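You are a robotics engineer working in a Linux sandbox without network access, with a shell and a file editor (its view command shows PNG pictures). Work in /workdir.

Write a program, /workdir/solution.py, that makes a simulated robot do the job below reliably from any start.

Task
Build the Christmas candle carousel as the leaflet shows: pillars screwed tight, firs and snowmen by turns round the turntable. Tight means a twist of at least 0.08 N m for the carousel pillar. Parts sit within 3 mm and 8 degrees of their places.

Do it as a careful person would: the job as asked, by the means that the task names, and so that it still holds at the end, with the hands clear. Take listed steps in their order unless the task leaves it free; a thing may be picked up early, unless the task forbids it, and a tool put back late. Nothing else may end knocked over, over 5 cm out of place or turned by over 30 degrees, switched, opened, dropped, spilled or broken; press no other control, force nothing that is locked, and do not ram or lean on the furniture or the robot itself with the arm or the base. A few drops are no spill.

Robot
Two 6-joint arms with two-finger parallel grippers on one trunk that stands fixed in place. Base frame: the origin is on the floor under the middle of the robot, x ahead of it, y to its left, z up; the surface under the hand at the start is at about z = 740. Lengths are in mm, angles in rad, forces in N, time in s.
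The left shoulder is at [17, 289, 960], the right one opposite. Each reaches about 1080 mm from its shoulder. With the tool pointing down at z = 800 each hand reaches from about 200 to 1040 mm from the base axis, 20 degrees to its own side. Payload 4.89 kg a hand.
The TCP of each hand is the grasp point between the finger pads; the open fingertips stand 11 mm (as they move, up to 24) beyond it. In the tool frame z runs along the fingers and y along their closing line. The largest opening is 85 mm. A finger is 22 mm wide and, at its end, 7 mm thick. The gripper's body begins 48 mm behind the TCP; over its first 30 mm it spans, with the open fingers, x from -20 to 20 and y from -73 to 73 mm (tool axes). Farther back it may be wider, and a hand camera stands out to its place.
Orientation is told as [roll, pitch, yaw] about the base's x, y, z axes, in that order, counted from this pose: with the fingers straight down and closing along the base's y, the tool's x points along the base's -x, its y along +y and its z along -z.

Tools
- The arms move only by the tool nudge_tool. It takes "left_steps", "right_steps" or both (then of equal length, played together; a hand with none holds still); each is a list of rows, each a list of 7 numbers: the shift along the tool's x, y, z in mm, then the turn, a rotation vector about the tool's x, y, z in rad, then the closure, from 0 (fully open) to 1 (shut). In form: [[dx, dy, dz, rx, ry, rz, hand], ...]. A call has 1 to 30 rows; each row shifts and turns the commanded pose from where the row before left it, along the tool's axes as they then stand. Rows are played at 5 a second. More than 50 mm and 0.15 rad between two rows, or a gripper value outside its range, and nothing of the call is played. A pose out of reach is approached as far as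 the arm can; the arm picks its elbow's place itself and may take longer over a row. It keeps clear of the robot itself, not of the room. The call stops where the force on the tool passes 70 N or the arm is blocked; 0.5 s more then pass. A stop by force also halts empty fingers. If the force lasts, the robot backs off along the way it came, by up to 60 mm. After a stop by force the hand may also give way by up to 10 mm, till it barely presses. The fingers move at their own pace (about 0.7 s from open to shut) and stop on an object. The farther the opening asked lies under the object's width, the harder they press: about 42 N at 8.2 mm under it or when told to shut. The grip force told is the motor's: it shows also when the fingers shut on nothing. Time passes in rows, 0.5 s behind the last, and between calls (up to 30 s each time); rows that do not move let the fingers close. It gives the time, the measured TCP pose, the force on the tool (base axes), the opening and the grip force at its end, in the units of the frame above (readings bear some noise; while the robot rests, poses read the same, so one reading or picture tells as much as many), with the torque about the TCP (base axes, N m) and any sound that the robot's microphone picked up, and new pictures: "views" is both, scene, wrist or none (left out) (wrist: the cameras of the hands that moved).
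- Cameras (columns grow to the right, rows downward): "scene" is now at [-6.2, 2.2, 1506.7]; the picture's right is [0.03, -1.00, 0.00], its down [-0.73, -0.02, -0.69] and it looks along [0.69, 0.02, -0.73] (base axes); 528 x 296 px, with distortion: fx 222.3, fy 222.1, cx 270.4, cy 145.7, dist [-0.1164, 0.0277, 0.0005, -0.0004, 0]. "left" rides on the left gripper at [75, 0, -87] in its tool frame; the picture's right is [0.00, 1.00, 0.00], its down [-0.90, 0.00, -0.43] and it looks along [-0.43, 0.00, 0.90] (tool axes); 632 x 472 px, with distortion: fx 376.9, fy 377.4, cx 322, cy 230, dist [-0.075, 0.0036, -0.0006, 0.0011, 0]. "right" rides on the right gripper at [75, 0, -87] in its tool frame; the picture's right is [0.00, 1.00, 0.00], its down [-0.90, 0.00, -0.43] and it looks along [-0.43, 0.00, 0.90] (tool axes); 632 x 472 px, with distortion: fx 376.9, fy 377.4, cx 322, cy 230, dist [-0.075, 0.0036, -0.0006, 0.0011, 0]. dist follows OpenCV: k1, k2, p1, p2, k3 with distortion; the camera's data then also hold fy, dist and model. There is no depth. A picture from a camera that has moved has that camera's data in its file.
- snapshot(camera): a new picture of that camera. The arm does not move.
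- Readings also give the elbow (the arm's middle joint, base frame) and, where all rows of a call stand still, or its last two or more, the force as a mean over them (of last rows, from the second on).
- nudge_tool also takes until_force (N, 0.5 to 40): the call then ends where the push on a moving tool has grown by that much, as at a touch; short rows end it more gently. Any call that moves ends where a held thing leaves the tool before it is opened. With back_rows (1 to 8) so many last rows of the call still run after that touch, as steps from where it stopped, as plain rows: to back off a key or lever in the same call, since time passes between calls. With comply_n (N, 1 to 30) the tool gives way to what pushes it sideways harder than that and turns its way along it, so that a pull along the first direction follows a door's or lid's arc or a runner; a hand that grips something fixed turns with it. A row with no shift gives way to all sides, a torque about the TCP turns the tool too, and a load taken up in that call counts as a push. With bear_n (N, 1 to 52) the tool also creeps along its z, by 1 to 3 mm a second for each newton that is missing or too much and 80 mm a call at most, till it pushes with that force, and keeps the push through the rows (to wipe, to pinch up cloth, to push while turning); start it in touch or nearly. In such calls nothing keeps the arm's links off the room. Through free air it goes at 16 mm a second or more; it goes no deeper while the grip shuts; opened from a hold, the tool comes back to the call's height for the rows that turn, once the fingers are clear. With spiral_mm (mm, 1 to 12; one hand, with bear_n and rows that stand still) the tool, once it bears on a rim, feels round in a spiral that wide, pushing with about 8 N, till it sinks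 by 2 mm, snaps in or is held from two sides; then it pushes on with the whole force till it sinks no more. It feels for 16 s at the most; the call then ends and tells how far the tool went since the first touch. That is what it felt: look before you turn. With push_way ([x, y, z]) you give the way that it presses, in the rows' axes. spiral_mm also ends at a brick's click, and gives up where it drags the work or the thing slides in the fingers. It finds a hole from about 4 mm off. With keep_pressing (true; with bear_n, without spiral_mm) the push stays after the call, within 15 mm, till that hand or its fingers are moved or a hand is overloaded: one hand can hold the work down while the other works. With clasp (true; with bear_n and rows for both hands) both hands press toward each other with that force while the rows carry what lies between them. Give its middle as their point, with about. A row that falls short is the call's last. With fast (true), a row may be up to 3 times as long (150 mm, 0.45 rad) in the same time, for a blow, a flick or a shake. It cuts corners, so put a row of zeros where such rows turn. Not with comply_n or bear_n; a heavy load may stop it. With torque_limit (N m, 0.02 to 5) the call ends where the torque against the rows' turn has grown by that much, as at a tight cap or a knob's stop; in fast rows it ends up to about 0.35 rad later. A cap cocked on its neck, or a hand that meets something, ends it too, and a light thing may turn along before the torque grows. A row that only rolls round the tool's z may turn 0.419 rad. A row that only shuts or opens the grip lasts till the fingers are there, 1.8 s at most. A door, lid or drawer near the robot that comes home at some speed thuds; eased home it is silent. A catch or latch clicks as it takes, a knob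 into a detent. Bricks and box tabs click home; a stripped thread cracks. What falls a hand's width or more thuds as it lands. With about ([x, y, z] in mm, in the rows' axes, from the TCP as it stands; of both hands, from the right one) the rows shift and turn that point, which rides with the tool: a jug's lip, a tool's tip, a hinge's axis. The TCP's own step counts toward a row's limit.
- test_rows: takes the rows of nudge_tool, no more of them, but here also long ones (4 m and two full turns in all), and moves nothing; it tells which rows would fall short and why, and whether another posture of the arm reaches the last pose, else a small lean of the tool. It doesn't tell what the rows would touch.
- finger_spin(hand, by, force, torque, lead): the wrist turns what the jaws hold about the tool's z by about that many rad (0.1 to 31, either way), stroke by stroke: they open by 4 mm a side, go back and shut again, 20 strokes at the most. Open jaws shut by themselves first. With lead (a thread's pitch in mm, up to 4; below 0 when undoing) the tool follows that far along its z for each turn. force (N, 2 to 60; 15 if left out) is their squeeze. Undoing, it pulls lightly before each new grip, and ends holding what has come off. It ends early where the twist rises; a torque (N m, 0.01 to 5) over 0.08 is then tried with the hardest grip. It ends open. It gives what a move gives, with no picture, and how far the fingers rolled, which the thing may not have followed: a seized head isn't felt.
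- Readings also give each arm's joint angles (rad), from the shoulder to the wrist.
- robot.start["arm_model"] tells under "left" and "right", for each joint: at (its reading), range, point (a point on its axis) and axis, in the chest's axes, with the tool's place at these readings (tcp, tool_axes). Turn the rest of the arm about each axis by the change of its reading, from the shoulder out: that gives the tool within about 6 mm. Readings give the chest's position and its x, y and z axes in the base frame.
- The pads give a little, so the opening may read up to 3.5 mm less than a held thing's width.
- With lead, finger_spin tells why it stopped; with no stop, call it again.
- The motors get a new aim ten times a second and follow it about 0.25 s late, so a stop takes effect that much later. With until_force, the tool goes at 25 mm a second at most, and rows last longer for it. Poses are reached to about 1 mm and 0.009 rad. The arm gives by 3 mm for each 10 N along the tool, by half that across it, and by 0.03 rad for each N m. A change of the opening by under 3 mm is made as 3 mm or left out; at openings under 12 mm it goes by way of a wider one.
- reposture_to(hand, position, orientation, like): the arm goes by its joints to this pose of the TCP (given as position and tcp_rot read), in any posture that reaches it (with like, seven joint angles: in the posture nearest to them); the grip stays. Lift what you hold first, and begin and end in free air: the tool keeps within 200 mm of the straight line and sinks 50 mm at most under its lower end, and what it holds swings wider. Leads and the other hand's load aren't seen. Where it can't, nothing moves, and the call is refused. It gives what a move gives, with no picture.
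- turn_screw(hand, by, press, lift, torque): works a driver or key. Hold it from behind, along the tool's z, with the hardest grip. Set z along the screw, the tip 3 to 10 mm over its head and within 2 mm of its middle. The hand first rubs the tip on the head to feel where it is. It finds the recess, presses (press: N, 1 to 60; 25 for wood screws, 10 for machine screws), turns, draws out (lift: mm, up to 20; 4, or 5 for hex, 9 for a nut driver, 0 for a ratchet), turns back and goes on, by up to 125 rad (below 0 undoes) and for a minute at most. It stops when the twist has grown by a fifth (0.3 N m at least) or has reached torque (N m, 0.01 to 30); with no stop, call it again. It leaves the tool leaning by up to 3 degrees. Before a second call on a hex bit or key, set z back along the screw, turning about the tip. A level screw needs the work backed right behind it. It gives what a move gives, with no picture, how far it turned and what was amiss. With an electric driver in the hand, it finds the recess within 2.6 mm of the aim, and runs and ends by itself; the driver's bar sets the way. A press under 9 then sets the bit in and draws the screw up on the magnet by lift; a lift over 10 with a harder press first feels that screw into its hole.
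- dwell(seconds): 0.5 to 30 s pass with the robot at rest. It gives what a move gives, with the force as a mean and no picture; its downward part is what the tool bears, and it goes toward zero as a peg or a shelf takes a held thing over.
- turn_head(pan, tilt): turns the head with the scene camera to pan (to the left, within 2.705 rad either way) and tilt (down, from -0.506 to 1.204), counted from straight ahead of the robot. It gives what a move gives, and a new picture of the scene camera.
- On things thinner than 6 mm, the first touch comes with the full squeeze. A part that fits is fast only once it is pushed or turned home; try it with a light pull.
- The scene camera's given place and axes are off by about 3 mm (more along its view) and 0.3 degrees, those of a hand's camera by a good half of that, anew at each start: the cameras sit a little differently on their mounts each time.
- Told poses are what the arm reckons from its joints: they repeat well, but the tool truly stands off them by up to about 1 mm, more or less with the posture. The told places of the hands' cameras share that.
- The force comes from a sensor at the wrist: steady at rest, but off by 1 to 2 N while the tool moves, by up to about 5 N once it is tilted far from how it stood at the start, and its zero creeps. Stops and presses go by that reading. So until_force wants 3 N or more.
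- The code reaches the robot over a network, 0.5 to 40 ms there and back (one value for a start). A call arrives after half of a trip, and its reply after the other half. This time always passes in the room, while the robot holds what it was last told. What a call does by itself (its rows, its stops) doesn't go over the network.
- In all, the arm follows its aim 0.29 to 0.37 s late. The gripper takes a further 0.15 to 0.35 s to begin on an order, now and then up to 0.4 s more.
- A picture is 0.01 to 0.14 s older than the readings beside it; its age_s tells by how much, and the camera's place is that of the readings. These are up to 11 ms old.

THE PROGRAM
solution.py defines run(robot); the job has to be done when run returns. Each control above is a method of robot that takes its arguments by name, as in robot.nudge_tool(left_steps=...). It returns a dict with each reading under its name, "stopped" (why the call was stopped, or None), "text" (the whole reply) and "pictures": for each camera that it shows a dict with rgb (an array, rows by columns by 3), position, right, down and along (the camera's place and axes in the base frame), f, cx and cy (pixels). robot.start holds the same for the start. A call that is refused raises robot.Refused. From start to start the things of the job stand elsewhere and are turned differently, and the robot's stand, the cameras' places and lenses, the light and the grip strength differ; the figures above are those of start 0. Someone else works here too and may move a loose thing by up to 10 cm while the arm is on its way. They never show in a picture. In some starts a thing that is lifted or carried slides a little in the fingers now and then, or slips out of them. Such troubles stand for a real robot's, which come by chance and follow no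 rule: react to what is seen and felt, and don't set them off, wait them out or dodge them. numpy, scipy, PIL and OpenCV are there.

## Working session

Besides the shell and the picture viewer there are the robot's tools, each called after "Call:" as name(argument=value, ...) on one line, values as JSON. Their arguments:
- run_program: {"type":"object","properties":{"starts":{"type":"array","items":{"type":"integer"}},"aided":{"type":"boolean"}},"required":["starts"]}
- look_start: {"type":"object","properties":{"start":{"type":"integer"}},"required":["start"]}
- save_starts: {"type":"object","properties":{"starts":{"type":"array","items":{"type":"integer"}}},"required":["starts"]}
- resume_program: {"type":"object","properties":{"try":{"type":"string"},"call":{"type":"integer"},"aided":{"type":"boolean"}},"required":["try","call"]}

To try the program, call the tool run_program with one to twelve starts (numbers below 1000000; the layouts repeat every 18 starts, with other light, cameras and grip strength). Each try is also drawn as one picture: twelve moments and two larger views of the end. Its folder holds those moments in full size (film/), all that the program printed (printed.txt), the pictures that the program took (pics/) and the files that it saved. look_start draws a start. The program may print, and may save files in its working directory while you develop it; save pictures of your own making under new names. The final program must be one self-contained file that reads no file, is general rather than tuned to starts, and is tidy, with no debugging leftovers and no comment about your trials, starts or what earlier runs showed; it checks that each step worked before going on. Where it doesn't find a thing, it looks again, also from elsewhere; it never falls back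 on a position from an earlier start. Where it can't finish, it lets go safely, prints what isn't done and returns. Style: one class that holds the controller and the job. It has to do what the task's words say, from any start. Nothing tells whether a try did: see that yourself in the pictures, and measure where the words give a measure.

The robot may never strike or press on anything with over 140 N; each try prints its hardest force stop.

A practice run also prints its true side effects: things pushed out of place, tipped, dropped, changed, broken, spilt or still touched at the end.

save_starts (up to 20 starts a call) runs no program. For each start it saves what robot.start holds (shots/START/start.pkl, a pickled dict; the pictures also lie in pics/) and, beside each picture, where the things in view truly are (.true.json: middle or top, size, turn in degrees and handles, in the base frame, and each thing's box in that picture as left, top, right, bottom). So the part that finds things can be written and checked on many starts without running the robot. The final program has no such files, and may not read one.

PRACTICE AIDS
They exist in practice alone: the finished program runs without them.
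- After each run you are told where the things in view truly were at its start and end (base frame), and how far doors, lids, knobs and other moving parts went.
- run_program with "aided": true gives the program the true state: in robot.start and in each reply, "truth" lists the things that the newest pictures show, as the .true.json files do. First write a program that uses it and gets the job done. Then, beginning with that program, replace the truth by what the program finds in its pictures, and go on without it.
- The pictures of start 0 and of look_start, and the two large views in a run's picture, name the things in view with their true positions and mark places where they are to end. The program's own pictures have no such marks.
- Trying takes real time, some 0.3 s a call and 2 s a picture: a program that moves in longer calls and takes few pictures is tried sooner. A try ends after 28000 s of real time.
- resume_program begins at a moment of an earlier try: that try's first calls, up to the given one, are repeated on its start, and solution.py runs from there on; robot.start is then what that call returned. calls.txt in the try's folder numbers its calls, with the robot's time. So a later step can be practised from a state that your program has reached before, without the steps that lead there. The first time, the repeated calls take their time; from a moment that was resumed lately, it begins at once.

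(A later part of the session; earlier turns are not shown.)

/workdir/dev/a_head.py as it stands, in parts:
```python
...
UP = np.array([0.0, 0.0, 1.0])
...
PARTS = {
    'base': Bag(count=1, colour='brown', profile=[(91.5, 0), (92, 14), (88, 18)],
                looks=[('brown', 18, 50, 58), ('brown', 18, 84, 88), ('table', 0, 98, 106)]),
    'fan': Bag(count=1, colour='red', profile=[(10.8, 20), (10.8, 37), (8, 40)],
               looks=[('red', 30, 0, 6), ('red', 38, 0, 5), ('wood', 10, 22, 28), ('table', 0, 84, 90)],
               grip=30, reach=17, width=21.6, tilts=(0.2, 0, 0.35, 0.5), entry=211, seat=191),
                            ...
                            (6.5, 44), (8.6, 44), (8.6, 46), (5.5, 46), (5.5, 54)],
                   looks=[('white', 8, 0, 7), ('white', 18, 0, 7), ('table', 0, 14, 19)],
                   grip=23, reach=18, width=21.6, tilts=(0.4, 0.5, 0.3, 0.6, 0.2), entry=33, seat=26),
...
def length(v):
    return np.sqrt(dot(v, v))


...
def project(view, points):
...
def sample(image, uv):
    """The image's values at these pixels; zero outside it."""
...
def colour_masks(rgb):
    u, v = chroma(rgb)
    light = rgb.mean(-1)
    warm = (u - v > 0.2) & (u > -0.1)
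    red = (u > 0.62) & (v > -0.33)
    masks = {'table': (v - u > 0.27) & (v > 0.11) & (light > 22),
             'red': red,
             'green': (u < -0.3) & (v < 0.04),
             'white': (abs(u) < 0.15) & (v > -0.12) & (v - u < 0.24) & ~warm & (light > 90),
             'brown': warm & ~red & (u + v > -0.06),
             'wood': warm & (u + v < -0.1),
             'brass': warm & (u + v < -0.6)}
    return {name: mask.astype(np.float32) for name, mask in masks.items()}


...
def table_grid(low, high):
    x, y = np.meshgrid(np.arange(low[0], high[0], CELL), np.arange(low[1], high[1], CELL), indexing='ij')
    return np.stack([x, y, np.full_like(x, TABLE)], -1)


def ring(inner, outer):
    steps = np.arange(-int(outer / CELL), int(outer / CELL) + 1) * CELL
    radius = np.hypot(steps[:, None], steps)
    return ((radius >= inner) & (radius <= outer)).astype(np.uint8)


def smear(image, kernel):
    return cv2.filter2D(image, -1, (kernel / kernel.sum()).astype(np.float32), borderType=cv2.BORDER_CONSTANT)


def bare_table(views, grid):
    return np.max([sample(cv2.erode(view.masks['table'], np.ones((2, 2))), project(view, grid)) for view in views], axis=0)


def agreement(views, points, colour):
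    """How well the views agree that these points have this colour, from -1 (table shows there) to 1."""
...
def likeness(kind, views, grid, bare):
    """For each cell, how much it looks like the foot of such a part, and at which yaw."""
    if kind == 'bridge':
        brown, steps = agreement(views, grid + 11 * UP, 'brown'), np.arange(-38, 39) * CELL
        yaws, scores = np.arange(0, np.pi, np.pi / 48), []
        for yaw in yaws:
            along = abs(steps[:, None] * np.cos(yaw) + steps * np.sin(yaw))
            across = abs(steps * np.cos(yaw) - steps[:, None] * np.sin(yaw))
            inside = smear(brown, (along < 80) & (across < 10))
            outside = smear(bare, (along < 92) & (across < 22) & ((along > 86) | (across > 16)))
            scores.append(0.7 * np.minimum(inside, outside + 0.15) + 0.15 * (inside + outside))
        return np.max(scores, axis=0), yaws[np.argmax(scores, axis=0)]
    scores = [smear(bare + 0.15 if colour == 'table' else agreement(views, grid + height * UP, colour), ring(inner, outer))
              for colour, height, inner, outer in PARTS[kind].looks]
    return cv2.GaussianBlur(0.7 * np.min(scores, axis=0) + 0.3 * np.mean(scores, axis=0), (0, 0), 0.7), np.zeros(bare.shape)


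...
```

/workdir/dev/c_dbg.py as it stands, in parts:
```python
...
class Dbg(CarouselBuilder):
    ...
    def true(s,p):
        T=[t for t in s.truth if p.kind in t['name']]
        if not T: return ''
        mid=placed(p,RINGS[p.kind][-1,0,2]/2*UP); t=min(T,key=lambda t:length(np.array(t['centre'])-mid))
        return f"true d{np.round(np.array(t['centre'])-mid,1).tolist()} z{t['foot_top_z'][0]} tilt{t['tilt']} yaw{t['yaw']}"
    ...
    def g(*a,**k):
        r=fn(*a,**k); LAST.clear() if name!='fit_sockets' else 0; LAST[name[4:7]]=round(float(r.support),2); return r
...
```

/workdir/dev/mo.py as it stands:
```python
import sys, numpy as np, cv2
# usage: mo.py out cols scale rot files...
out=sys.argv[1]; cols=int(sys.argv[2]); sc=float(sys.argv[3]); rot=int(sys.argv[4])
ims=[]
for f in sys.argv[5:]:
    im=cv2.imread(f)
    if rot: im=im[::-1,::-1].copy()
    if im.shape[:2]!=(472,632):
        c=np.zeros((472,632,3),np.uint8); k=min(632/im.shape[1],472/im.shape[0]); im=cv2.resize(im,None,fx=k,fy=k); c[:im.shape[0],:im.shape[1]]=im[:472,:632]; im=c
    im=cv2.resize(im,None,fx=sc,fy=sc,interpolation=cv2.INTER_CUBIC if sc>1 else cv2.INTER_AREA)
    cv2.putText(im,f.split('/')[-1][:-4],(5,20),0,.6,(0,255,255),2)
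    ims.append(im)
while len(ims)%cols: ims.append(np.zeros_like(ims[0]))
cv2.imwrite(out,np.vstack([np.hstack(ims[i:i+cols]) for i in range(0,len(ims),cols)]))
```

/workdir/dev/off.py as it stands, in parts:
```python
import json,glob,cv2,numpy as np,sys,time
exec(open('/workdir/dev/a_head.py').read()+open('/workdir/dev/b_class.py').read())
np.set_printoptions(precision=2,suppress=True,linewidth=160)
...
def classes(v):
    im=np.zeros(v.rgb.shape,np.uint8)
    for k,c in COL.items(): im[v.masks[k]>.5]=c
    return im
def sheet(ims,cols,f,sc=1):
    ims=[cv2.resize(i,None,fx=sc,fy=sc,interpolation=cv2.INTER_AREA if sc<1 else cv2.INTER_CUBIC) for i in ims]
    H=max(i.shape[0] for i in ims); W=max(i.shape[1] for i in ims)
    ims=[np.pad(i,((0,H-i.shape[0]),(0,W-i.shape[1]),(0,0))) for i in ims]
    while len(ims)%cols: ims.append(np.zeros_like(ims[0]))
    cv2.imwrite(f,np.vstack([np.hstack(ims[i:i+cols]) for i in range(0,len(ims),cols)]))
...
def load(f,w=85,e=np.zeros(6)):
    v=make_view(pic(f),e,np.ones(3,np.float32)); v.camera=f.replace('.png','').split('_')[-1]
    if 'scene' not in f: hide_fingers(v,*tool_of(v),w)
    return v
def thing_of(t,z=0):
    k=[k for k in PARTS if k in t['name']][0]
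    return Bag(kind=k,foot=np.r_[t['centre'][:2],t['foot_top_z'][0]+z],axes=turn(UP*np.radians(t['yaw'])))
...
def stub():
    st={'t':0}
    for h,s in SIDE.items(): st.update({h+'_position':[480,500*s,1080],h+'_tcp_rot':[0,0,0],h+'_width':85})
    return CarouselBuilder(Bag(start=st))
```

```bash
cd /workdir && for s in 19 22 23; do echo == $s; grep -v -E "torque|twist|!!" runs/012_start$s/log.txt | head -19 | cut -c1-330 | sed -E 's/e[0-9]+ / /g'; grep -E "twist" runs/012_start$s/log.txt | sed -n 5,7p; done; grep stock runs/012_start0/log.txt | cut -c1-400| sed -E 's/e[0-9]+ / /g' | cut -c1-30,170-400
```

```text
== 19
  20   30.4  stock 8 [] fan(655,408) turn(898,-162) brid(572,30) pill(722,248) pill(800,178) cand(745,-168) cand(695,-100) cand(585,-142) cand(595,-282) fir(665,-52) fir(848,-262) snow(665,12) snow(672,165) fini(852,222) fini(682,88) 1527
  26   45.0  calib right [0.33, -0.11, -0.47] [-0.98, -1.06, -0.73] [821.14, 31.32, 739.78] {'cup': 0.97}
  26   45.0  stock 11 [] fan(655,408) turn(898,-162) brid(572,30) pill(722,248) pill(798,175) cand(745,-168) cand(695,-100) cand(585,-142) cand(595,-282) fir(665,-52) fir(848,-262) snow(665,10) snow(675,165) fini(852,222) fini(682,85) 1502
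  33   66.3  calib left [-0.74, 0.05, -5.45] [-1.21, 1.36, 1.8] [821.01, 31.08, 739.77] {'cup': 0.97}
  33   66.3  stock 14 [] fan(658,410) turn(898,-162) brid(572,28) pill(798,175) pill(722,248) cand(745,-168) cand(695,-102) cand(585,-142) cand(595,-282) fir(665,-52) fir(848,-262) snow(665,12) snow(672,165) fini(682,85) fini(855,222) 1486
  33   66.3  STEP mount_part pillar
  33   66.3    plan pillar [797.5, 175.0, 740.0] ('left', 0, 0, np.float64(23.8), [-0.13, -0.26]) 0.06
  36   78.5    sight pillar True [798.67, 176.74, 740.0] moved [1.17, 1.74, 0.0] {'out': 0.85} true d[-0.7, 0.3, -0.5] z740.0 tilt0 yaw-73.0
  43   88.9    settle 5 [-0.73, 0.14, 0.2]
  46   91.9    held pillar d [-0.03, 0.07, 0.0] up [0.002, -0.002, -1.0] w 23.5 {'out': 0.86} true d[-0.3, 0.4, -0.0] z775.0 tilt0 yaw-73.0
  48   94.0    base True [821.12, 31.21, 739.86] 86.34 moved [-0.88, 0.71, -0.14] 0.39 {'cup': 0.78}
  48   94.0    held pillar d [0.2, 0.19, -0.0] up [0.0, -0.003, -1.0] w 23.5 {'out': 0.88} true d[-0.5, 0.1, -0.4] z789.0 tilt0 yaw-80.0
  54  101.1    settle 5 [-0.07, -0.27, -0.64]
  55  104.9    sink pillar 22.44 seat 22 entry 30 [0.0, 0.4, 0.1]
  58  108.1  STEP screw_tight 
  58  108.1    sweep left 0 -2.94 2.46
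  61  115.8    sight pillar True [826.03, 97.37, 761.86] moved [0.69, 0.29, 0.0] {'out': 0.88} true d[-1.0, 0.6, 0.6] z762.0 tilt0 yaw-80.0
  65  122.9    settle 2 [0.03, 0.27, -0.14]
 903 1100.0    SETBACK the pillar does not take hold on its stud
  87  169.7    twist 2.25 [2.25, 1.0] [0.2, 0.7, 0.3] [-0.02, 0.03, -0.01]
  89  176.7    twist 3.15 [1.35, 0.0] [-0.5, -0.1, 0.1] [0.02, -0.14, -0.17]
  97  187.2    twist 5.4 [0.06, 0.0] [0.0, 0.3, 0.1] [-0.03, -0.08, -0.15]
== 22
  20   29.7  stock 8 [] fan(645,330) turn(832,-168) brid(530,65) pill(852,95) pill(838,160) cand(608,-272) cand(722,-128) cand(618,-360) cand(495,-150) fir(800,-80) fir(712,-330) snow(845,-52) snow(1142,-30) fini(828,222) fini(818,375) 1083
  26   44.3  calib right [0.4, 2.2, 1.11] [-3.18, 1.46, 0.72] [714.47, 69.6, 739.96] {'cup': 0.96}
  26   44.3  stock 11 [] fan(645,330) turn(835,-168) brid(532,65) pill(855,95) pill(838,160) cand(725,-128) cand(610,-270) cand(498,-148) cand(622,-360) fir(800,-80) fir(712,-328) snow(848,-50) snow(925,-102) fini(830,225) fini(818,375) 1069
  33   65.0  calib left [1.9, -0.03, 1.12] [0.0, 2.49, 0.24] [713.95, 68.95, 739.96] {'cup': 0.97}
  33   65.0  stock 14 [] fan(645,332) turn(835,-168) brid(532,65) pill(855,98) pill(838,162) cand(725,-128) cand(610,-270) cand(498,-148) cand(622,-360) fir(802,-80) fir(715,-328) snow(848,-50) snow(1142,-492) fini(830,225) fini(818,378) 1056
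  33   65.0  STEP mount_part pillar
  33   65.0    plan pillar [837.5, 162.5, 740.0] ('left', 0, 0, np.float64(23.7), [-0.26, -0.26]) 0.08
  36   75.7    sight pillar True [842.73, 162.74, 740.0] moved [5.23, 0.24, 0.0] {'out': 0.86} true d[-0.7, 2.3, -0.5] z740.0 tilt0 yaw-89.0
  43   85.8    settle 5 [0.33, 0.34, -0.1]
  46   89.0    held pillar d [-0.01, 1.18, -0.01] up [0.004, -0.018, -1.0] w 23.7 {'out': 0.84} true d[-0.2, 1.8, 0.2] z775.0 tilt1 yaw-89.0
  48   92.0    base True [714.07, 68.89, 739.93] 87.75 moved [-0.43, 0.89, -0.07] 0.09 {'cup': 0.71}
  48   92.0    held pillar d [-0.01, -0.12, -0.0] up [0.003, -0.019, -1.0] w 23.7 {'out': 0.76} true d[-0.4, 1.4, 0.1] z789.0 tilt1 yaw-89.0
  54   98.8    settle 5 [-0.56, -0.05, 0.42]
  55  102.2    sink pillar 22.18 seat 22 entry 30 [-0.2, 1.2, -0.1]
  58  105.3  STEP screw_tight 
  58  105.3    sweep left 0 -2.92 2.48
  61  112.9    sight pillar True [716.37, 134.19, 761.93] moved [-0.29, -0.66, 0.0] {'out': 0.77} true d[-0.4, 1.8, 0.6] z762.0 tilt0 yaw-89.0
  63  117.6    settle 0 [0.07, -0.01, -0.07]
 997 1169.0    SETBACK the pillar does not take hold on its stud
  85  163.6    twist 2.23 [2.23, 1.0] [-0.6, 0.4, 0.0] [-0.05, -0.06, 0.02]
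  87  170.2    twist 3.17 [1.32, 0.0] [0.4, 0.5, 1.1] [-0.08, 0.0, -0.15]
  95  180.4    twist 5.4 [0.04, 0.0] [0.8, -0.3, 0.6] [-0.02, 0.03, -0.16]
== 23
  20   28.9  stock 8 [] fan(772,385) turn(932,-190) brid(642,-15) pill(875,228) pill(825,228) cand(785,-315) cand(708,-210) cand(730,-292) cand(590,-218) fir(765,-132) fir(775,-402) snow(712,-430) snow(860,-298) fini(948,168) fini(800,120) 1666
  26   43.5  calib right [0.97, 1.29, 1.06] [-1.53, 0.57, 0.5] [793.49, -11.21, 740.06] {'cup': 0.95}
  26   43.5  stock 11 [] fan(770,382) turn(932,-188) brid(645,-18) pill(825,232) pill(875,228) cand(710,-208) cand(732,-292) cand(788,-312) cand(590,-218) fir(765,-132) fir(778,-402) snow(862,-298) snow(715,-428) fini(802,120) fini(948,168) 1699
  33   64.7  calib left [-1.29, 0.68, -1.85] [-1.3, -0.29, 1.04] [793.7, -11.68, 739.91] {'cup': 0.95}
  33   64.7  stock 14 [] fan(772,382) turn(932,-188) brid(645,-18) pill(825,232) pill(875,225) cand(710,-210) cand(788,-315) cand(732,-292) cand(590,-220) fir(765,-132) fir(778,-402) snow(862,-298) snow(1248,-570) fini(802,118) fini(950,168) 1686
  33   64.7  STEP mount_part pillar
  33   64.7    plan pillar [825.0, 232.5, 740.0] ('left', 0.15, 0, np.float64(23.2), [-0.13, -0.39]) 0.12
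  36   77.1    sight pillar True [826.24, 229.14, 740.0] moved [1.24, -3.36, 0.0] {'out': 0.76} true d[-1.2, -0.1, -0.5] z740.0 tilt0 yaw-91.0
  42   86.0    settle 4 [-0.2, -0.26, -0.16]
  45   89.2    held pillar d [0.18, -0.89, -0.03] up [-0.143, 0.005, -0.99] w 23.6 {'out': 0.74} true d[-0.6, -0.1, -0.5] z775.0 tilt0 yaw-91.0
  47   93.4    base True [793.81, -11.81, 740.15] 90.69 moved [1.31, -1.31, 0.15] -1.03 {'cup': 0.69}
  47   93.4    held pillar d [-0.07, 0.48, 0.01] up [-0.142, 0.003, -0.99] w 23.6 {'out': 0.73} true d[-0.9, -0.1, 0.2] z791.0 tilt1 yaw-106.0
  52   99.3    settle 4 [-0.01, -0.01, 0.45]
  53  103.0    sink pillar 22.05 seat 22 entry 30 [0.2, -0.2, 0.1]
  56  106.2  STEP screw_tight 
  56  106.2    sweep left 0 -3.14 2.26
  59  113.3    sight pillar True [795.91, -77.89, 762.15] moved [1.3, -0.08, 0.0] {'out': 0.78} true d[-1.9, -0.1, 0.4] z762.0 tilt0 yaw-106.0
  66  123.2    settle 5 [0.01, -0.29, 0.55]
 936 1109.0    SETBACK the pillar does not take hold on its stud
  88  174.3    twist 2.25 [2.25, 1.0] [0.1, -2.7, -0.4] [-0.07, 0.04, 0.01]
  90  180.8    twist 3.15 [1.28, 0.0] [-0.4, 0.5, -0.2] [0.02, 0.03, -0.15]
  98  190.8    twist 5.39 [0.02, 0.0] [-0.5, 0.5, -0.3] [-0.05, -0.03, -0.15]
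  20   29.8  stock 8 [] fan(65ir(658,-225) snow(662,-315) snow(538,68) fini(848,278) fini(870,-88) 1763
  26   44.5  stock 11 [] fan(6fir(638,-362) snow(662,-312) snow(538,70) fini(848,278) fini(870,-88) 1760
  33   65.7  stock 14 [] fan(6fir(638,-365) snow(662,-312) snow(1152,-518) fini(870,-88) fini(848,278) 1656
1156 1339.7  stock 8 [] fan(65now(662,-318) snow(535,68) fini(870,-88) fini(848,278) 1764
1181 1390.3  stock 8 [] fan(65now(662,-315) snow(535,68) fini(870,-88) fini(848,278) 1089
1206 1440.9  stock 8 [] fan(65now(662,-318) snow(535,68) fini(870,-88) fini(848,278) 1776
1234 1494.5  stock 8 [] fan(65now(662,-315) snow(535,68) fini(870,-88) fini(848,278) 1752
```

```bash
cd /workdir && ls runs/012_start0/pics | head -24; sed -n 36,56p runs/012_start0/calls.txt | cut -c1-330
```

```text
000_left.json
000_left.png
000_right.json
000_right.png
000_scene.json
000_scene.png
004_scene.json
004_scene.png
006_left.json
006_left.png
008_left.json
008_left.png
011_left.json
011_left.png
013_left.json
013_left.png
017_right.json
017_right.png
019_right.json
019_right.png
022_right.json
022_right.png
024_right.json
024_right.png
36 78.0 s snapshot
37 79.2 s nudge_tool
38 82.6 s nudge_tool
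39 83.7 s nudge_tool
40 84.7 s nudge_tool
41 85.8 s nudge_tool
42 86.8 s nudge_tool
43 87.9 s nudge_tool
44 89.3 s nudge_tool
45 91.0 s nudge_tool
46 91.0 s snapshot
47 93.6 s nudge_tool
48 93.6 s snapshot
49 95.2 s nudge_tool
50 96.3 s nudge_tool
51 97.4 s nudge_tool
52 98.4 s nudge_tool
53 99.5 s nudge_tool
54 100.5 s nudge_tool
55 104.1 s nudge_tool
56 105.4 s nudge_tool
```

```bash
cd /workdir && python3 dev/mo.py /tmp/a.png 4 0.75 1 $(ls runs/012_start22/pics/0{0[5-9],1*,20}_{left,right}.png 2>/dev/null | sort)
```

```text
(no output)
```

View /tmp/a.png

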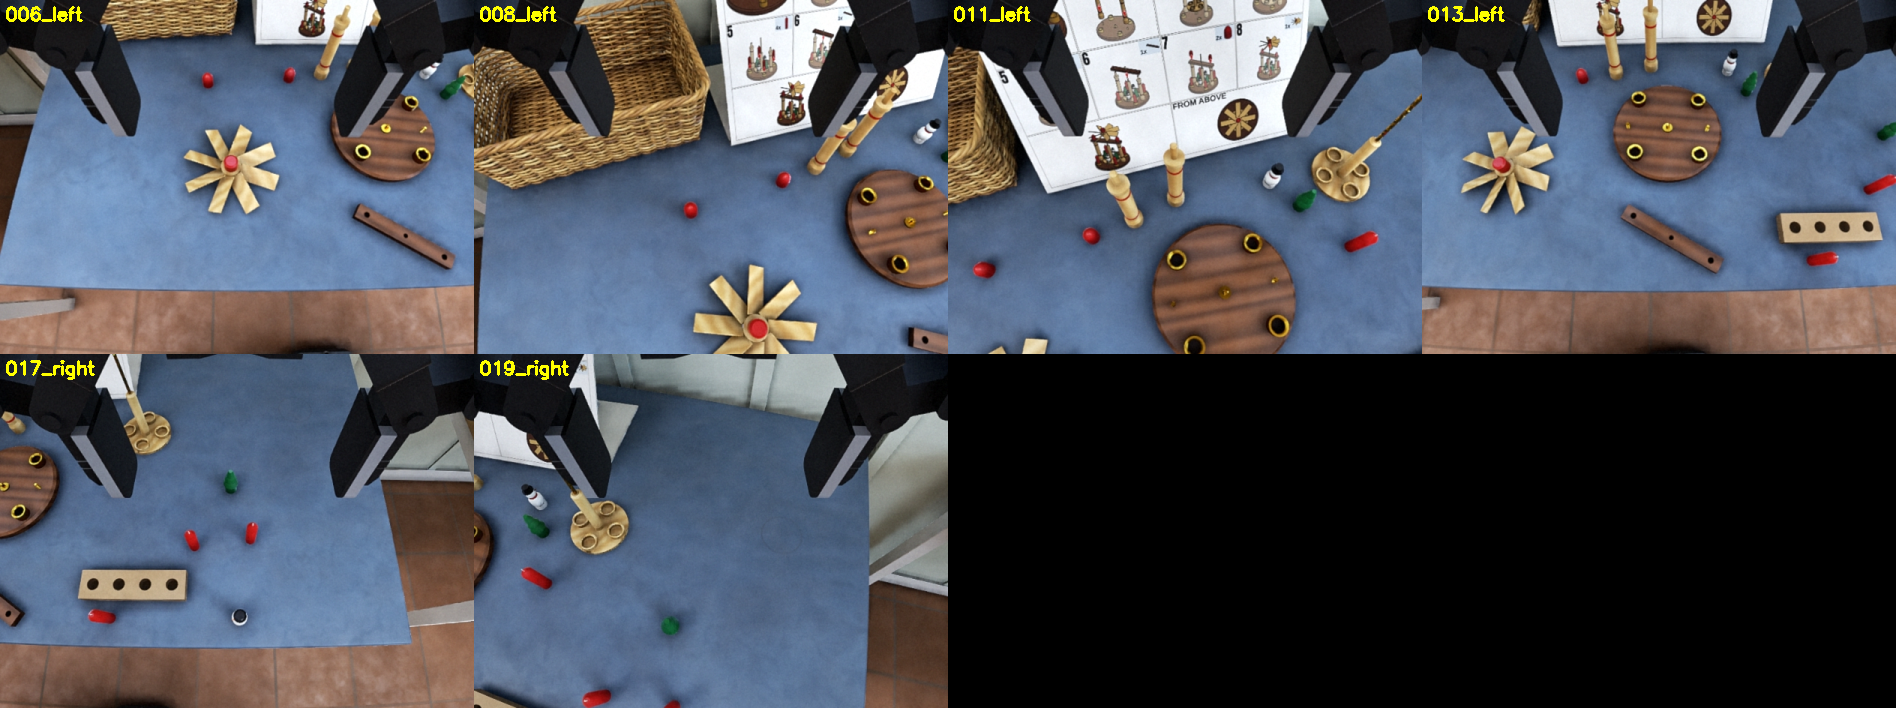

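```bash
cd /workdir && python3 - <<'E'
s=open('dev/a_head.py').read()
s=s.replace("""looks=[('white', 8, 0, 7), ('white', 18, 0, 7), ('table', 0, 14, 19)],""","""looks=[('snowman', 8, 0, 7), ('white', 18, 7.5, 10), ('black', 50, 0, 3), ('table', 0, 14, 19)],""")
s=s.replace("""             'brass': warm & (u + v < -0.6)}
""","""             'brass': warm & (u + v < -0.6),
             'black': (light < 62) & (abs(u) < 0.25) & (v > -0.1) & (v - u < 0.4)}
    masks['table'] &= ~masks['black']
    masks['snowman'] = masks['white'] | masks['black']
""")
open('dev/a_head.py','w').write(s)
E
cat > dev/stocktest.py <<'E'
exec(open('/workdir/dev/off.py').read())
import pickle
def truth_of(s):
    import os
    T={}
    for f in glob.glob(f'/workdir/shots/{s%18}/pics/*.true.json')+glob.glob(f'/workdir/shots/{s%18}/*.true.json'):
        J=json.load(open(f)); J=J if isinstance(J,list) else J.get('things',J)
        for t in J:
            if any(k in t['name'] for k in PARTS): T[(t['name'],round(t['centre'][0]),round(t['centre'][1]))]=t
    return [thing_of(t) for t in T.values()]
def survey_files(d,n):
    fs=[f for f in sorted(glob.glob(d+'/pics/*.png')) if '000_' not in f]
    return [f for f in fs if 'scene' in f][0],[f for f in fs if 'scene' not in f][:n]
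if __name__=='__main__':
  for d in sys.argv[2:]:
    s=int(d.split('start')[-1]); T=truth_of(s); sc,fs=survey_files(d,int(sys.argv[1]))
    b=stub(); g=table_grid((250,-200),(900,200)); b.front=g[np.flatnonzero(bare_table([load(sc)],g).mean(1)>.5)[0],0,0]
    V=[load(f) for f in fs]; grid=table_grid((b.front-20,-660),(b.front+720,660)); bare=bare_table(V,grid); out=[]
    for k in ('pillar','candle','fir','snowman','finial'):
        sc,_=likeness(k,V,grid,bare); near=np.zeros(sc.shape,bool); tr=[]
        for t in T:
            if t.kind==k: tr.append(sc[length(grid[...,:2]-t.foot[:2])<8].max())
            near|=length(grid[...,:2]-t.foot[:2])<(25 if t.kind==k else {'base':100,'fan':85,'turntable':50}.get(t.kind,0))
        c=np.unravel_index(np.where(near,-1,sc).argmax(),sc.shape)
        out.append(f'{k[:4]} {len(tr)} {min(tr):.2f}/{sc[c]:.2f}@{grid[c][0]:.0f},{grid[c][1]:.0f}')
    print(s,' | '.join(out),flush=True)
E
ls shots/1 shots/1/pics; python3 dev/stocktest.py 8 runs/012_start*; python3 dev/stocktest.py 14 runs/012_start*
```

```text
shots/1:
pics
start.pkl

shots/1/pics:
000_left.json
000_left.png
000_left.true.json
000_right.json
000_right.png
000_right.true.json
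000_scene.json
000_scene.png
000_scene.true.json
0 pill 2 0.80/0.76@948,240 | cand 4 0.85/0.07@962,65 | fir 2 0.95/0.08@482,-312 | snow 2 0.47/0.38@975,175 | fini 2 0.96/0.93@612,-252
19 pill 2 0.71/0.75@995,345 | cand 4 0.89/0.11@1028,128 | fir 2 0.93/0.08@745,-168 | snow 2 0.11/0.51@1165,245 | fini 2 0.91/0.95@745,-168
22 pill 2 0.88/0.75@945,342 | cand 4 0.89/0.11@950,155 | fir 2 0.95/0.08@618,-360 | snow 2 0.56/0.36@1110,-120 | fini 2 0.94/0.94@608,-272
23 pill 2 0.74/0.75@1048,292 | cand 4 0.88/0.09@1065,-32 | fir 2 0.95/0.08@708,-210 | snow 2 0.44/0.45@1210,82 | fini 2 0.93/0.95@785,-315
0 pill 2 0.88/0.76@945,240 | cand 4 0.85/0.11@962,65 | fir 2 0.94/0.08@482,-312 | snow 2 0.63/0.44@975,175 | fini 2 0.97/0.94@612,-252
19 pill 2 0.82/0.78@998,340 | cand 4 0.89/0.12@1015,142 | fir 2 0.95/0.08@800,178 | snow 2 0.12/0.44@1088,268 | fini 2 0.93/0.96@745,-168
22 pill 2 0.90/0.76@945,340 | cand 4 0.89/0.10@950,160 | fir 2 0.96/0.08@618,-360 | snow 2 0.56/0.37@1160,265 | fini 2 0.95/0.95@608,-272
23 pill 2 0.77/0.76@1048,292 | cand 4 0.88/0.10@1070,-32 | fir 2 0.81/0.08@590,-220 | snow 2 0.43/0.46@1210,85 | fini 2 0.95/0.95@788,-315
```

```bash
cd /workdir && cat > /tmp/t1.py <<'E'
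__name__='x'
exec(open('/workdir/dev/stocktest.py').read())
ims=[]
for d in sorted(glob.glob('/workdir/runs/012_start*')):
    s=int(d.split('start')[-1]); T=truth_of(s); sc,fs=survey_files(d,8); V=[load(f) for f in fs]
    for t in T:
        if t.kind=='snowman':
            n=0
            for v in V:
                uv=project(v,t.foot+28*UP)
                if 30<uv[0]<600 and 30<uv[1]<440 and sample(v.open,uv[None])[0]>.5 and n<2:
                    n+=1; x,y=uv.astype(int); im=np.clip(v.rgb[y-28:y+28,x-28:x+28,::-1],0,255).astype(np.uint8)
                    cl=classes(v); cl[v.masks['black']>.5]=(255,0,255)
                    ims+= [cv2.resize(im,None,fx=4,fy=4,interpolation=0),cv2.resize(cl[y-28:y+28,x-28:x+28],None,fx=4,fy=4,interpolation=0)]
                    print(s,sample(v.rgb,project(v,t.foot+50*UP)[None])[0],end=' ')
    print()
sheet(ims,8,'/tmp/a.png')
E
python3 /tmp/t1.py
```

```text
0 [39.61 44.92 53.58] 0 [26.56 29.16 35.88] 0 [58.51 68.51 84.37] 0 [45.31 50.91 61.24] 
19 [50.63 58.31 73.67] 19 [60.5  64.61 73.33] 19 [47.61 56.05 70.35] 19 [61.9  72.97 91.63] 
22 [3.78 3.84 4.21] 22 [ 2.38  5.3  11.09] 22 [39.2  44.59 53.32] 22 [40.56 44.63 51.5 ] 
23 [55.38 66.16 85.64] 23 [35.12 40.91 50.89] 23 [54.8  63.34 78.8 ] 23 [39.4  44.53 54.82] 
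```

View /tmp/a.png

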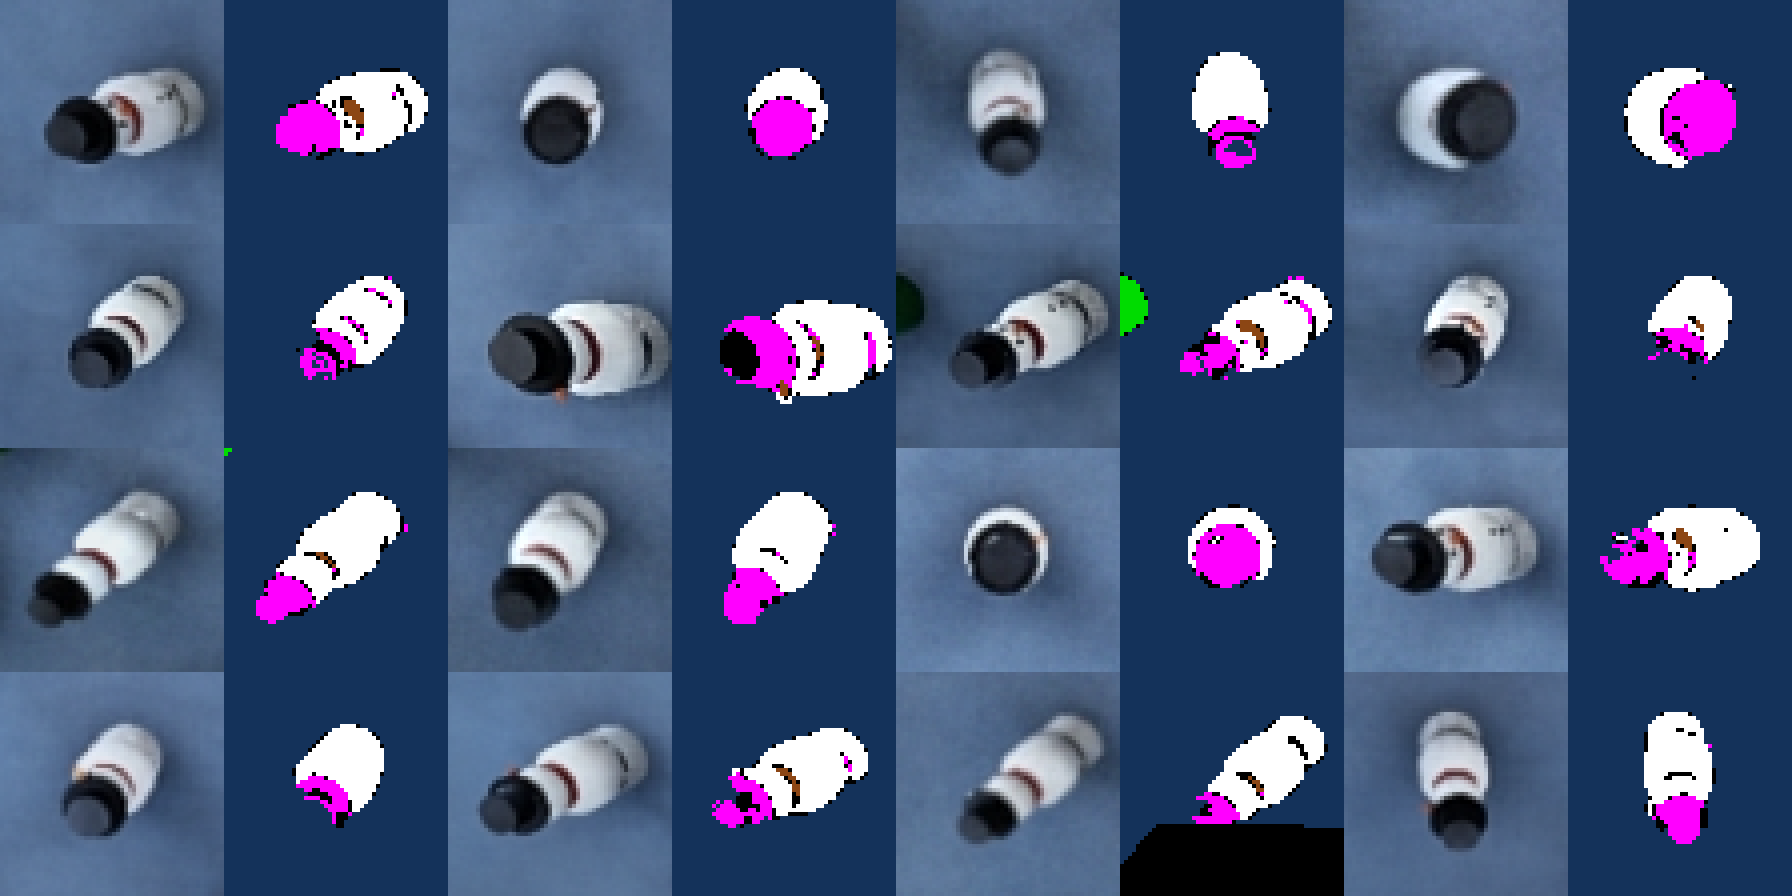

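```bash
cd /workdir && python3 - <<'E'
s=open('dev/a_head.py').read()
s=s.replace("""'black': (light < 62) & (abs(u) < 0.25) & (v > -0.1) & (v - u < 0.4)}""","""'black': (abs(u) < 0.28) & (v > -0.1) & ((light < 42) | (light < 82) & (v - u < 0.42))}""")
s=s.replace("""smear(bare + 0.15 if colour == 'table'""","""smear(1.6 * bare - 0.45 if colour == 'table'""")
open('dev/a_head.py','w').write(s)
E
python3 dev/stocktest.py 8 runs/012_start*; python3 dev/stocktest.py 14 runs/011_start*
```

```text
0 pill 2 0.79/0.49@922,540 | cand 4 0.85/0.07@962,65 | fir 2 0.95/0.08@665,-312 | snow 2 0.64/0.42@960,175 | fini 2 0.93/0.93@612,-252
19 pill 2 0.71/0.55@990,342 | cand 4 0.89/0.11@1028,128 | fir 2 0.93/0.08@745,-168 | snow 2 0.63/0.41@1162,-178 | fini 2 0.91/0.95@745,-168
22 pill 2 0.87/0.49@940,345 | cand 4 0.89/0.11@950,155 | fir 2 0.95/0.08@495,-150 | snow 2 0.59/0.36@920,278 | fini 2 0.90/0.94@608,-272
23 pill 2 0.74/0.53@1042,292 | cand 4 0.88/0.09@1065,-32 | fir 2 0.95/0.08@590,-220 | snow 2 0.70/0.42@958,650 | fini 2 0.90/0.95@788,-315
18 pill 2 0.89/0.47@950,238 | cand 4 0.87/0.15@965,68 | fir 2 0.97/0.08@482,-310 | snow 2 0.72/0.43@968,172 | fini 2 0.97/0.96@612,-252
19 pill 2 0.78/0.59@990,340 | cand 4 0.93/0.14@1015,142 | fir 2 0.94/0.08@595,-282 | snow 2 0.31/0.60@940,-585 | fini 2 0.91/0.95@745,-168
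20 pill 2 0.83/0.59@942,340 | cand 4 0.92/0.11@962,110 | fir 2 0.95/0.08@745,-230 | snow 2 0.74/0.37@1120,-232 | fini 2 0.97/0.96@650,-200
21 pill 2 0.88/0.55@942,392 | cand 4 0.92/0.10@982,188 | fir 2 0.97/0.09@802,-50 | snow 2 0.71/0.44@962,308 | fini 2 0.86/0.97@608,-18
22 pill 2 0.87/0.53@940,342 | cand 4 0.90/0.13@950,160 | fir 2 0.96/0.08@495,-342 | snow 2 0.60/0.52@1165,-418 | fini 2 0.94/0.94@725,-130
23 pill 2 0.84/0.54@1040,292 | cand 4 0.92/0.12@1070,-35 | fir 2 0.91/0.08@590,-220 | snow 2 0.60/0.51@1262,145 | fini 2 0.81/0.95@788,-315
26 pill 2 0.74/0.54@1028,415 | cand 4 0.90/0.12@645,-322 | fir 2 0.91/0.08@595,-265 | snow 2 0.70/0.53@1252,-465 | fini 2 0.88/0.94@595,-265
27 pill 2 0.87/0.59@992,288 | cand 4 0.93/0.39@915,135 | fir 2 0.98/0.08@542,-198 | snow 2 0.83/0.44@930,650 | fini 2 0.79/0.97@782,-152
35 pill 2 0.88/0.53@1100,338 | cand 4 0.86/0.08@1088,78 | fir 2 0.96/0.08@795,-268 | snow 2 0.85/0.69@978,-585 | fini 2 0.95/0.94@665,-78
```

```bash
cd /workdir && cat > /tmp/t2.py <<'E'
__name__='x'
exec(open('/workdir/dev/stocktest.py').read())
L=[('snowman', 8, 0, 7), ('snowman', 22, 0, 8),('white', 18, 7.5, 10),('white',18,0,9), ('black', 50, 0, 3),('black', 46, 0, 4), ('table', 0, 14, 19),('table', 0, 20, 28)]
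for d in sorted(glob.glob('/workdir/runs/012_start*'))+['/workdir/runs/011_start19','/workdir/runs/011_start35','/workdir/runs/011_start22']:
    s=int(d.split('start')[-1]); T=truth_of(s); sc,fs=survey_files(d,8 if '012' in d else 14); V=[load(f) for f in fs]
    g=table_grid((250,-200),(900,200)); front=g[np.flatnonzero(bare_table([load(sc)],g).mean(1)>.5)[0],0,0]
    grid=table_grid((front-20,-660),(front+720,660)); bare=bare_table(V,grid)
    S=np.array([smear(bare if c=='table' else agreement(V,grid+h*UP,c),ring(i,o)) for c,h,i,o in L]); sc,_=likeness('snowman',V,grid,bare); near=np.zeros(sc.shape,bool)
    for t in T:
        if t.kind=='snowman':
            m=length(grid[...,:2]-t.foot[:2])<8; c=np.unravel_index(np.where(m,sc,-1).argmax(),sc.shape); print(s,'T',S[:,c[0],c[1]]); near|=length(grid[...,:2]-t.foot[:2])<25
    for _ in range(2):
        c=np.unravel_index(np.where(near,-1,sc).argmax(),sc.shape); print(s,'   F',S[:,c[0],c[1]],grid[c][:2]); near|=length(grid-grid[c])<60
E
python3 /tmp/t2.py
```

```text
0 T [0.92 0.88 0.64 0.59 0.94 0.94 1.   1.  ]
0 T [0.94 0.85 0.71 0.7  0.94 0.94 1.   1.  ]
0    F [0.81 0.82 0.56 0.66 0.41 0.34 0.65 0.63] [960. 175.]
0    F [0.94 0.93 0.93 0.94 0.22 0.18 0.46 0.47] [ 927.5 -105. ]
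19 T [0.95 0.9  0.68 0.77 0.92 0.95 1.   1.  ]
19 T [0.94 0.9  0.68 0.81 0.75 0.88 1.   1.  ]
19    F [0.86 0.52 0.47 0.62 0.46 0.33 0.52 0.54] [1162.5 -177.5]
19    F [0.89 0.95 0.94 0.95 0.31 0.21 0.5  0.5 ] [1002.5  185. ]
22 T [0.96 0.9  0.88 0.85 0.97 0.97 1.   1.  ]
22 T [0.9  0.85 0.59 0.4  0.91 0.88 1.   1.  ]
22    F [0.96 0.93 0.74 0.88 0.35 0.2  0.47 0.53] [920.  277.5]
22    F [0.31 0.63 0.4  0.36 0.31 0.3  0.88 0.7 ] [1137.5  -82.5]
23 T [0.9  0.85 0.73 0.86 0.87 0.91 0.81 0.92]
23 T [0.95 0.91 0.78 0.74 0.93 0.91 1.   1.  ]
23    F [0.61 0.8  0.44 0.69 0.7  0.83 0.46 0.46] [957.5 650. ]
23    F [0.47 0.36 0.42 0.27 0.63 0.5  0.5  0.49] [1017.5  647.5]
19 T [0.8  0.85 0.54 0.65 0.48 0.5  1.   1.  ]
19 T [0.97 0.92 0.66 0.75 0.16 0.37 1.   1.  ]
19    F [0.82 0.83 0.83 0.83 0.74 0.01 0.64 0.58] [ 940. -585.]
19    F [0.78 0.8  0.74 0.61 0.54 0.46 0.63 0.59] [1210. -320.]
35 T [0.95 0.92 0.85 0.88 0.97 0.97 1.   1.  ]
35 T [0.96 0.85 0.93 0.9  0.96 0.95 0.95 1.  ]
35    F [0.71 0.83 0.83 0.83 0.79 0.   0.76 0.65] [ 977.5 -585. ]
35    F [0.43 0.64 0.4  0.44 0.45 0.43 0.74 0.53] [1237.5  240. ]
22 T [0.97 0.91 0.86 0.88 0.98 0.98 1.   1.  ]
22 T [0.9  0.88 0.6  0.45 0.91 0.91 1.   1.  ]
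22    F [0.9  0.91 0.87 0.91 0.45 0.28 0.54 0.52] [1165.  -417.5]
22    F [0.97 0.97 0.84 0.94 0.4  0.18 0.53 0.56] [917.5 275. ]
```

```bash
cd /workdir && python3 - <<'E'
s=open('dev/a_head.py').read()
s=s.replace("""looks=[('snowman', 8, 0, 7), ('white', 18, 7.5, 10), ('black', 50, 0, 3), ('table', 0, 14, 19)],""","""looks=[('plain', 8, 0, 7), ('plain', 22, 0, 8), ('plain', 44, 0, 4), ('table', 0, 14, 22)],""")
s=s.replace("""    masks = {'table': (v - u > 0.27) & (v > 0.11) & (light > 22),
             'red': red,
             'green': (u < -0.3) & (v < 0.04),
             'white': (abs(u) < 0.15) & (v > -0.12) & (v - u < 0.24) & ~warm & (light > 90),
""","""    white = (abs(u) < 0.15) & (v > -0.12) & (v - u < 0.24) & ~warm & (light > 90)
    black = (abs(u) < 0.28) & (v > -0.1) & ((light < 42) | (light < 82) & (v - u < 0.42))
    masks = {'table': (v - u > 0.27) & (v > 0.11) & (light > 22) & ~black,
             'red': red,
             'green': (u < -0.3) & (v < 0.04),
             'white': white,
             'plain': white | black,
""")
s=s.replace("""             'brass': warm & (u + v < -0.6),
             'black': (abs(u) < 0.28) & (v > -0.1) & ((light < 42) | (light < 82) & (v - u < 0.42))}
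    masks['table'] &= ~masks['black']
    masks['snowman'] = masks['white'] | masks['black']
""","""             'brass': warm & (u + v < -0.6)}
""")
s=s.replace("1.6 * bare - 0.45","1.8 * bare - 0.65")
open('dev/a_head.py','w').write(s)
E
python3 dev/stocktest.py 8 runs/012_start*; python3 dev/stocktest.py 14 runs/011_start* | cut -d'|' -f1,4
```

```text
0 pill 2 0.79/0.44@922,542 | cand 4 0.85/0.07@962,65 | fir 2 0.95/0.08@665,-312 | snow 2 0.88/0.63@1168,-258 | fini 2 0.92/0.93@612,-252
19 pill 2 0.71/0.50@990,340 | cand 4 0.89/0.11@1028,128 | fir 2 0.93/0.08@745,-168 | snow 2 0.84/0.64@1210,-188 | fini 2 0.91/0.95@745,-168
22 pill 2 0.86/0.44@940,338 | cand 4 0.89/0.11@950,155 | fir 2 0.95/0.08@495,-150 | snow 2 0.87/0.63@1158,-128 | fini 2 0.88/0.94@608,-272
23 pill 2 0.73/0.47@1042,290 | cand 4 0.88/0.09@1065,-32 | fir 2 0.95/0.08@590,-220 | snow 2 0.84/0.67@1260,148 | fini 2 0.89/0.95@788,-315
18 pill 2 0.89/0.41@932,320 | snow 2 0.88/0.71@1165,-192 
19 pill 2 0.78/0.54@990,340 | snow 2 0.71/0.80@940,-575 
20 pill 2 0.83/0.54@942,338 | snow 2 0.85/0.78@1160,-128 
21 pill 2 0.88/0.50@940,392 | snow 2 0.92/0.68@1162,-188 
22 pill 2 0.87/0.48@940,342 | snow 2 0.88/0.68@1162,-365 
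23 pill 2 0.84/0.49@1040,290 | snow 2 0.86/0.65@1255,172 
26 pill 2 0.74/0.49@1028,415 | snow 2 0.84/0.77@1252,125 
27 pill 2 0.87/0.55@990,290 | snow 2 0.89/0.65@1212,-400 
35 pill 2 0.88/0.48@1092,342 | snow 2 0.91/0.70@992,-582 
```

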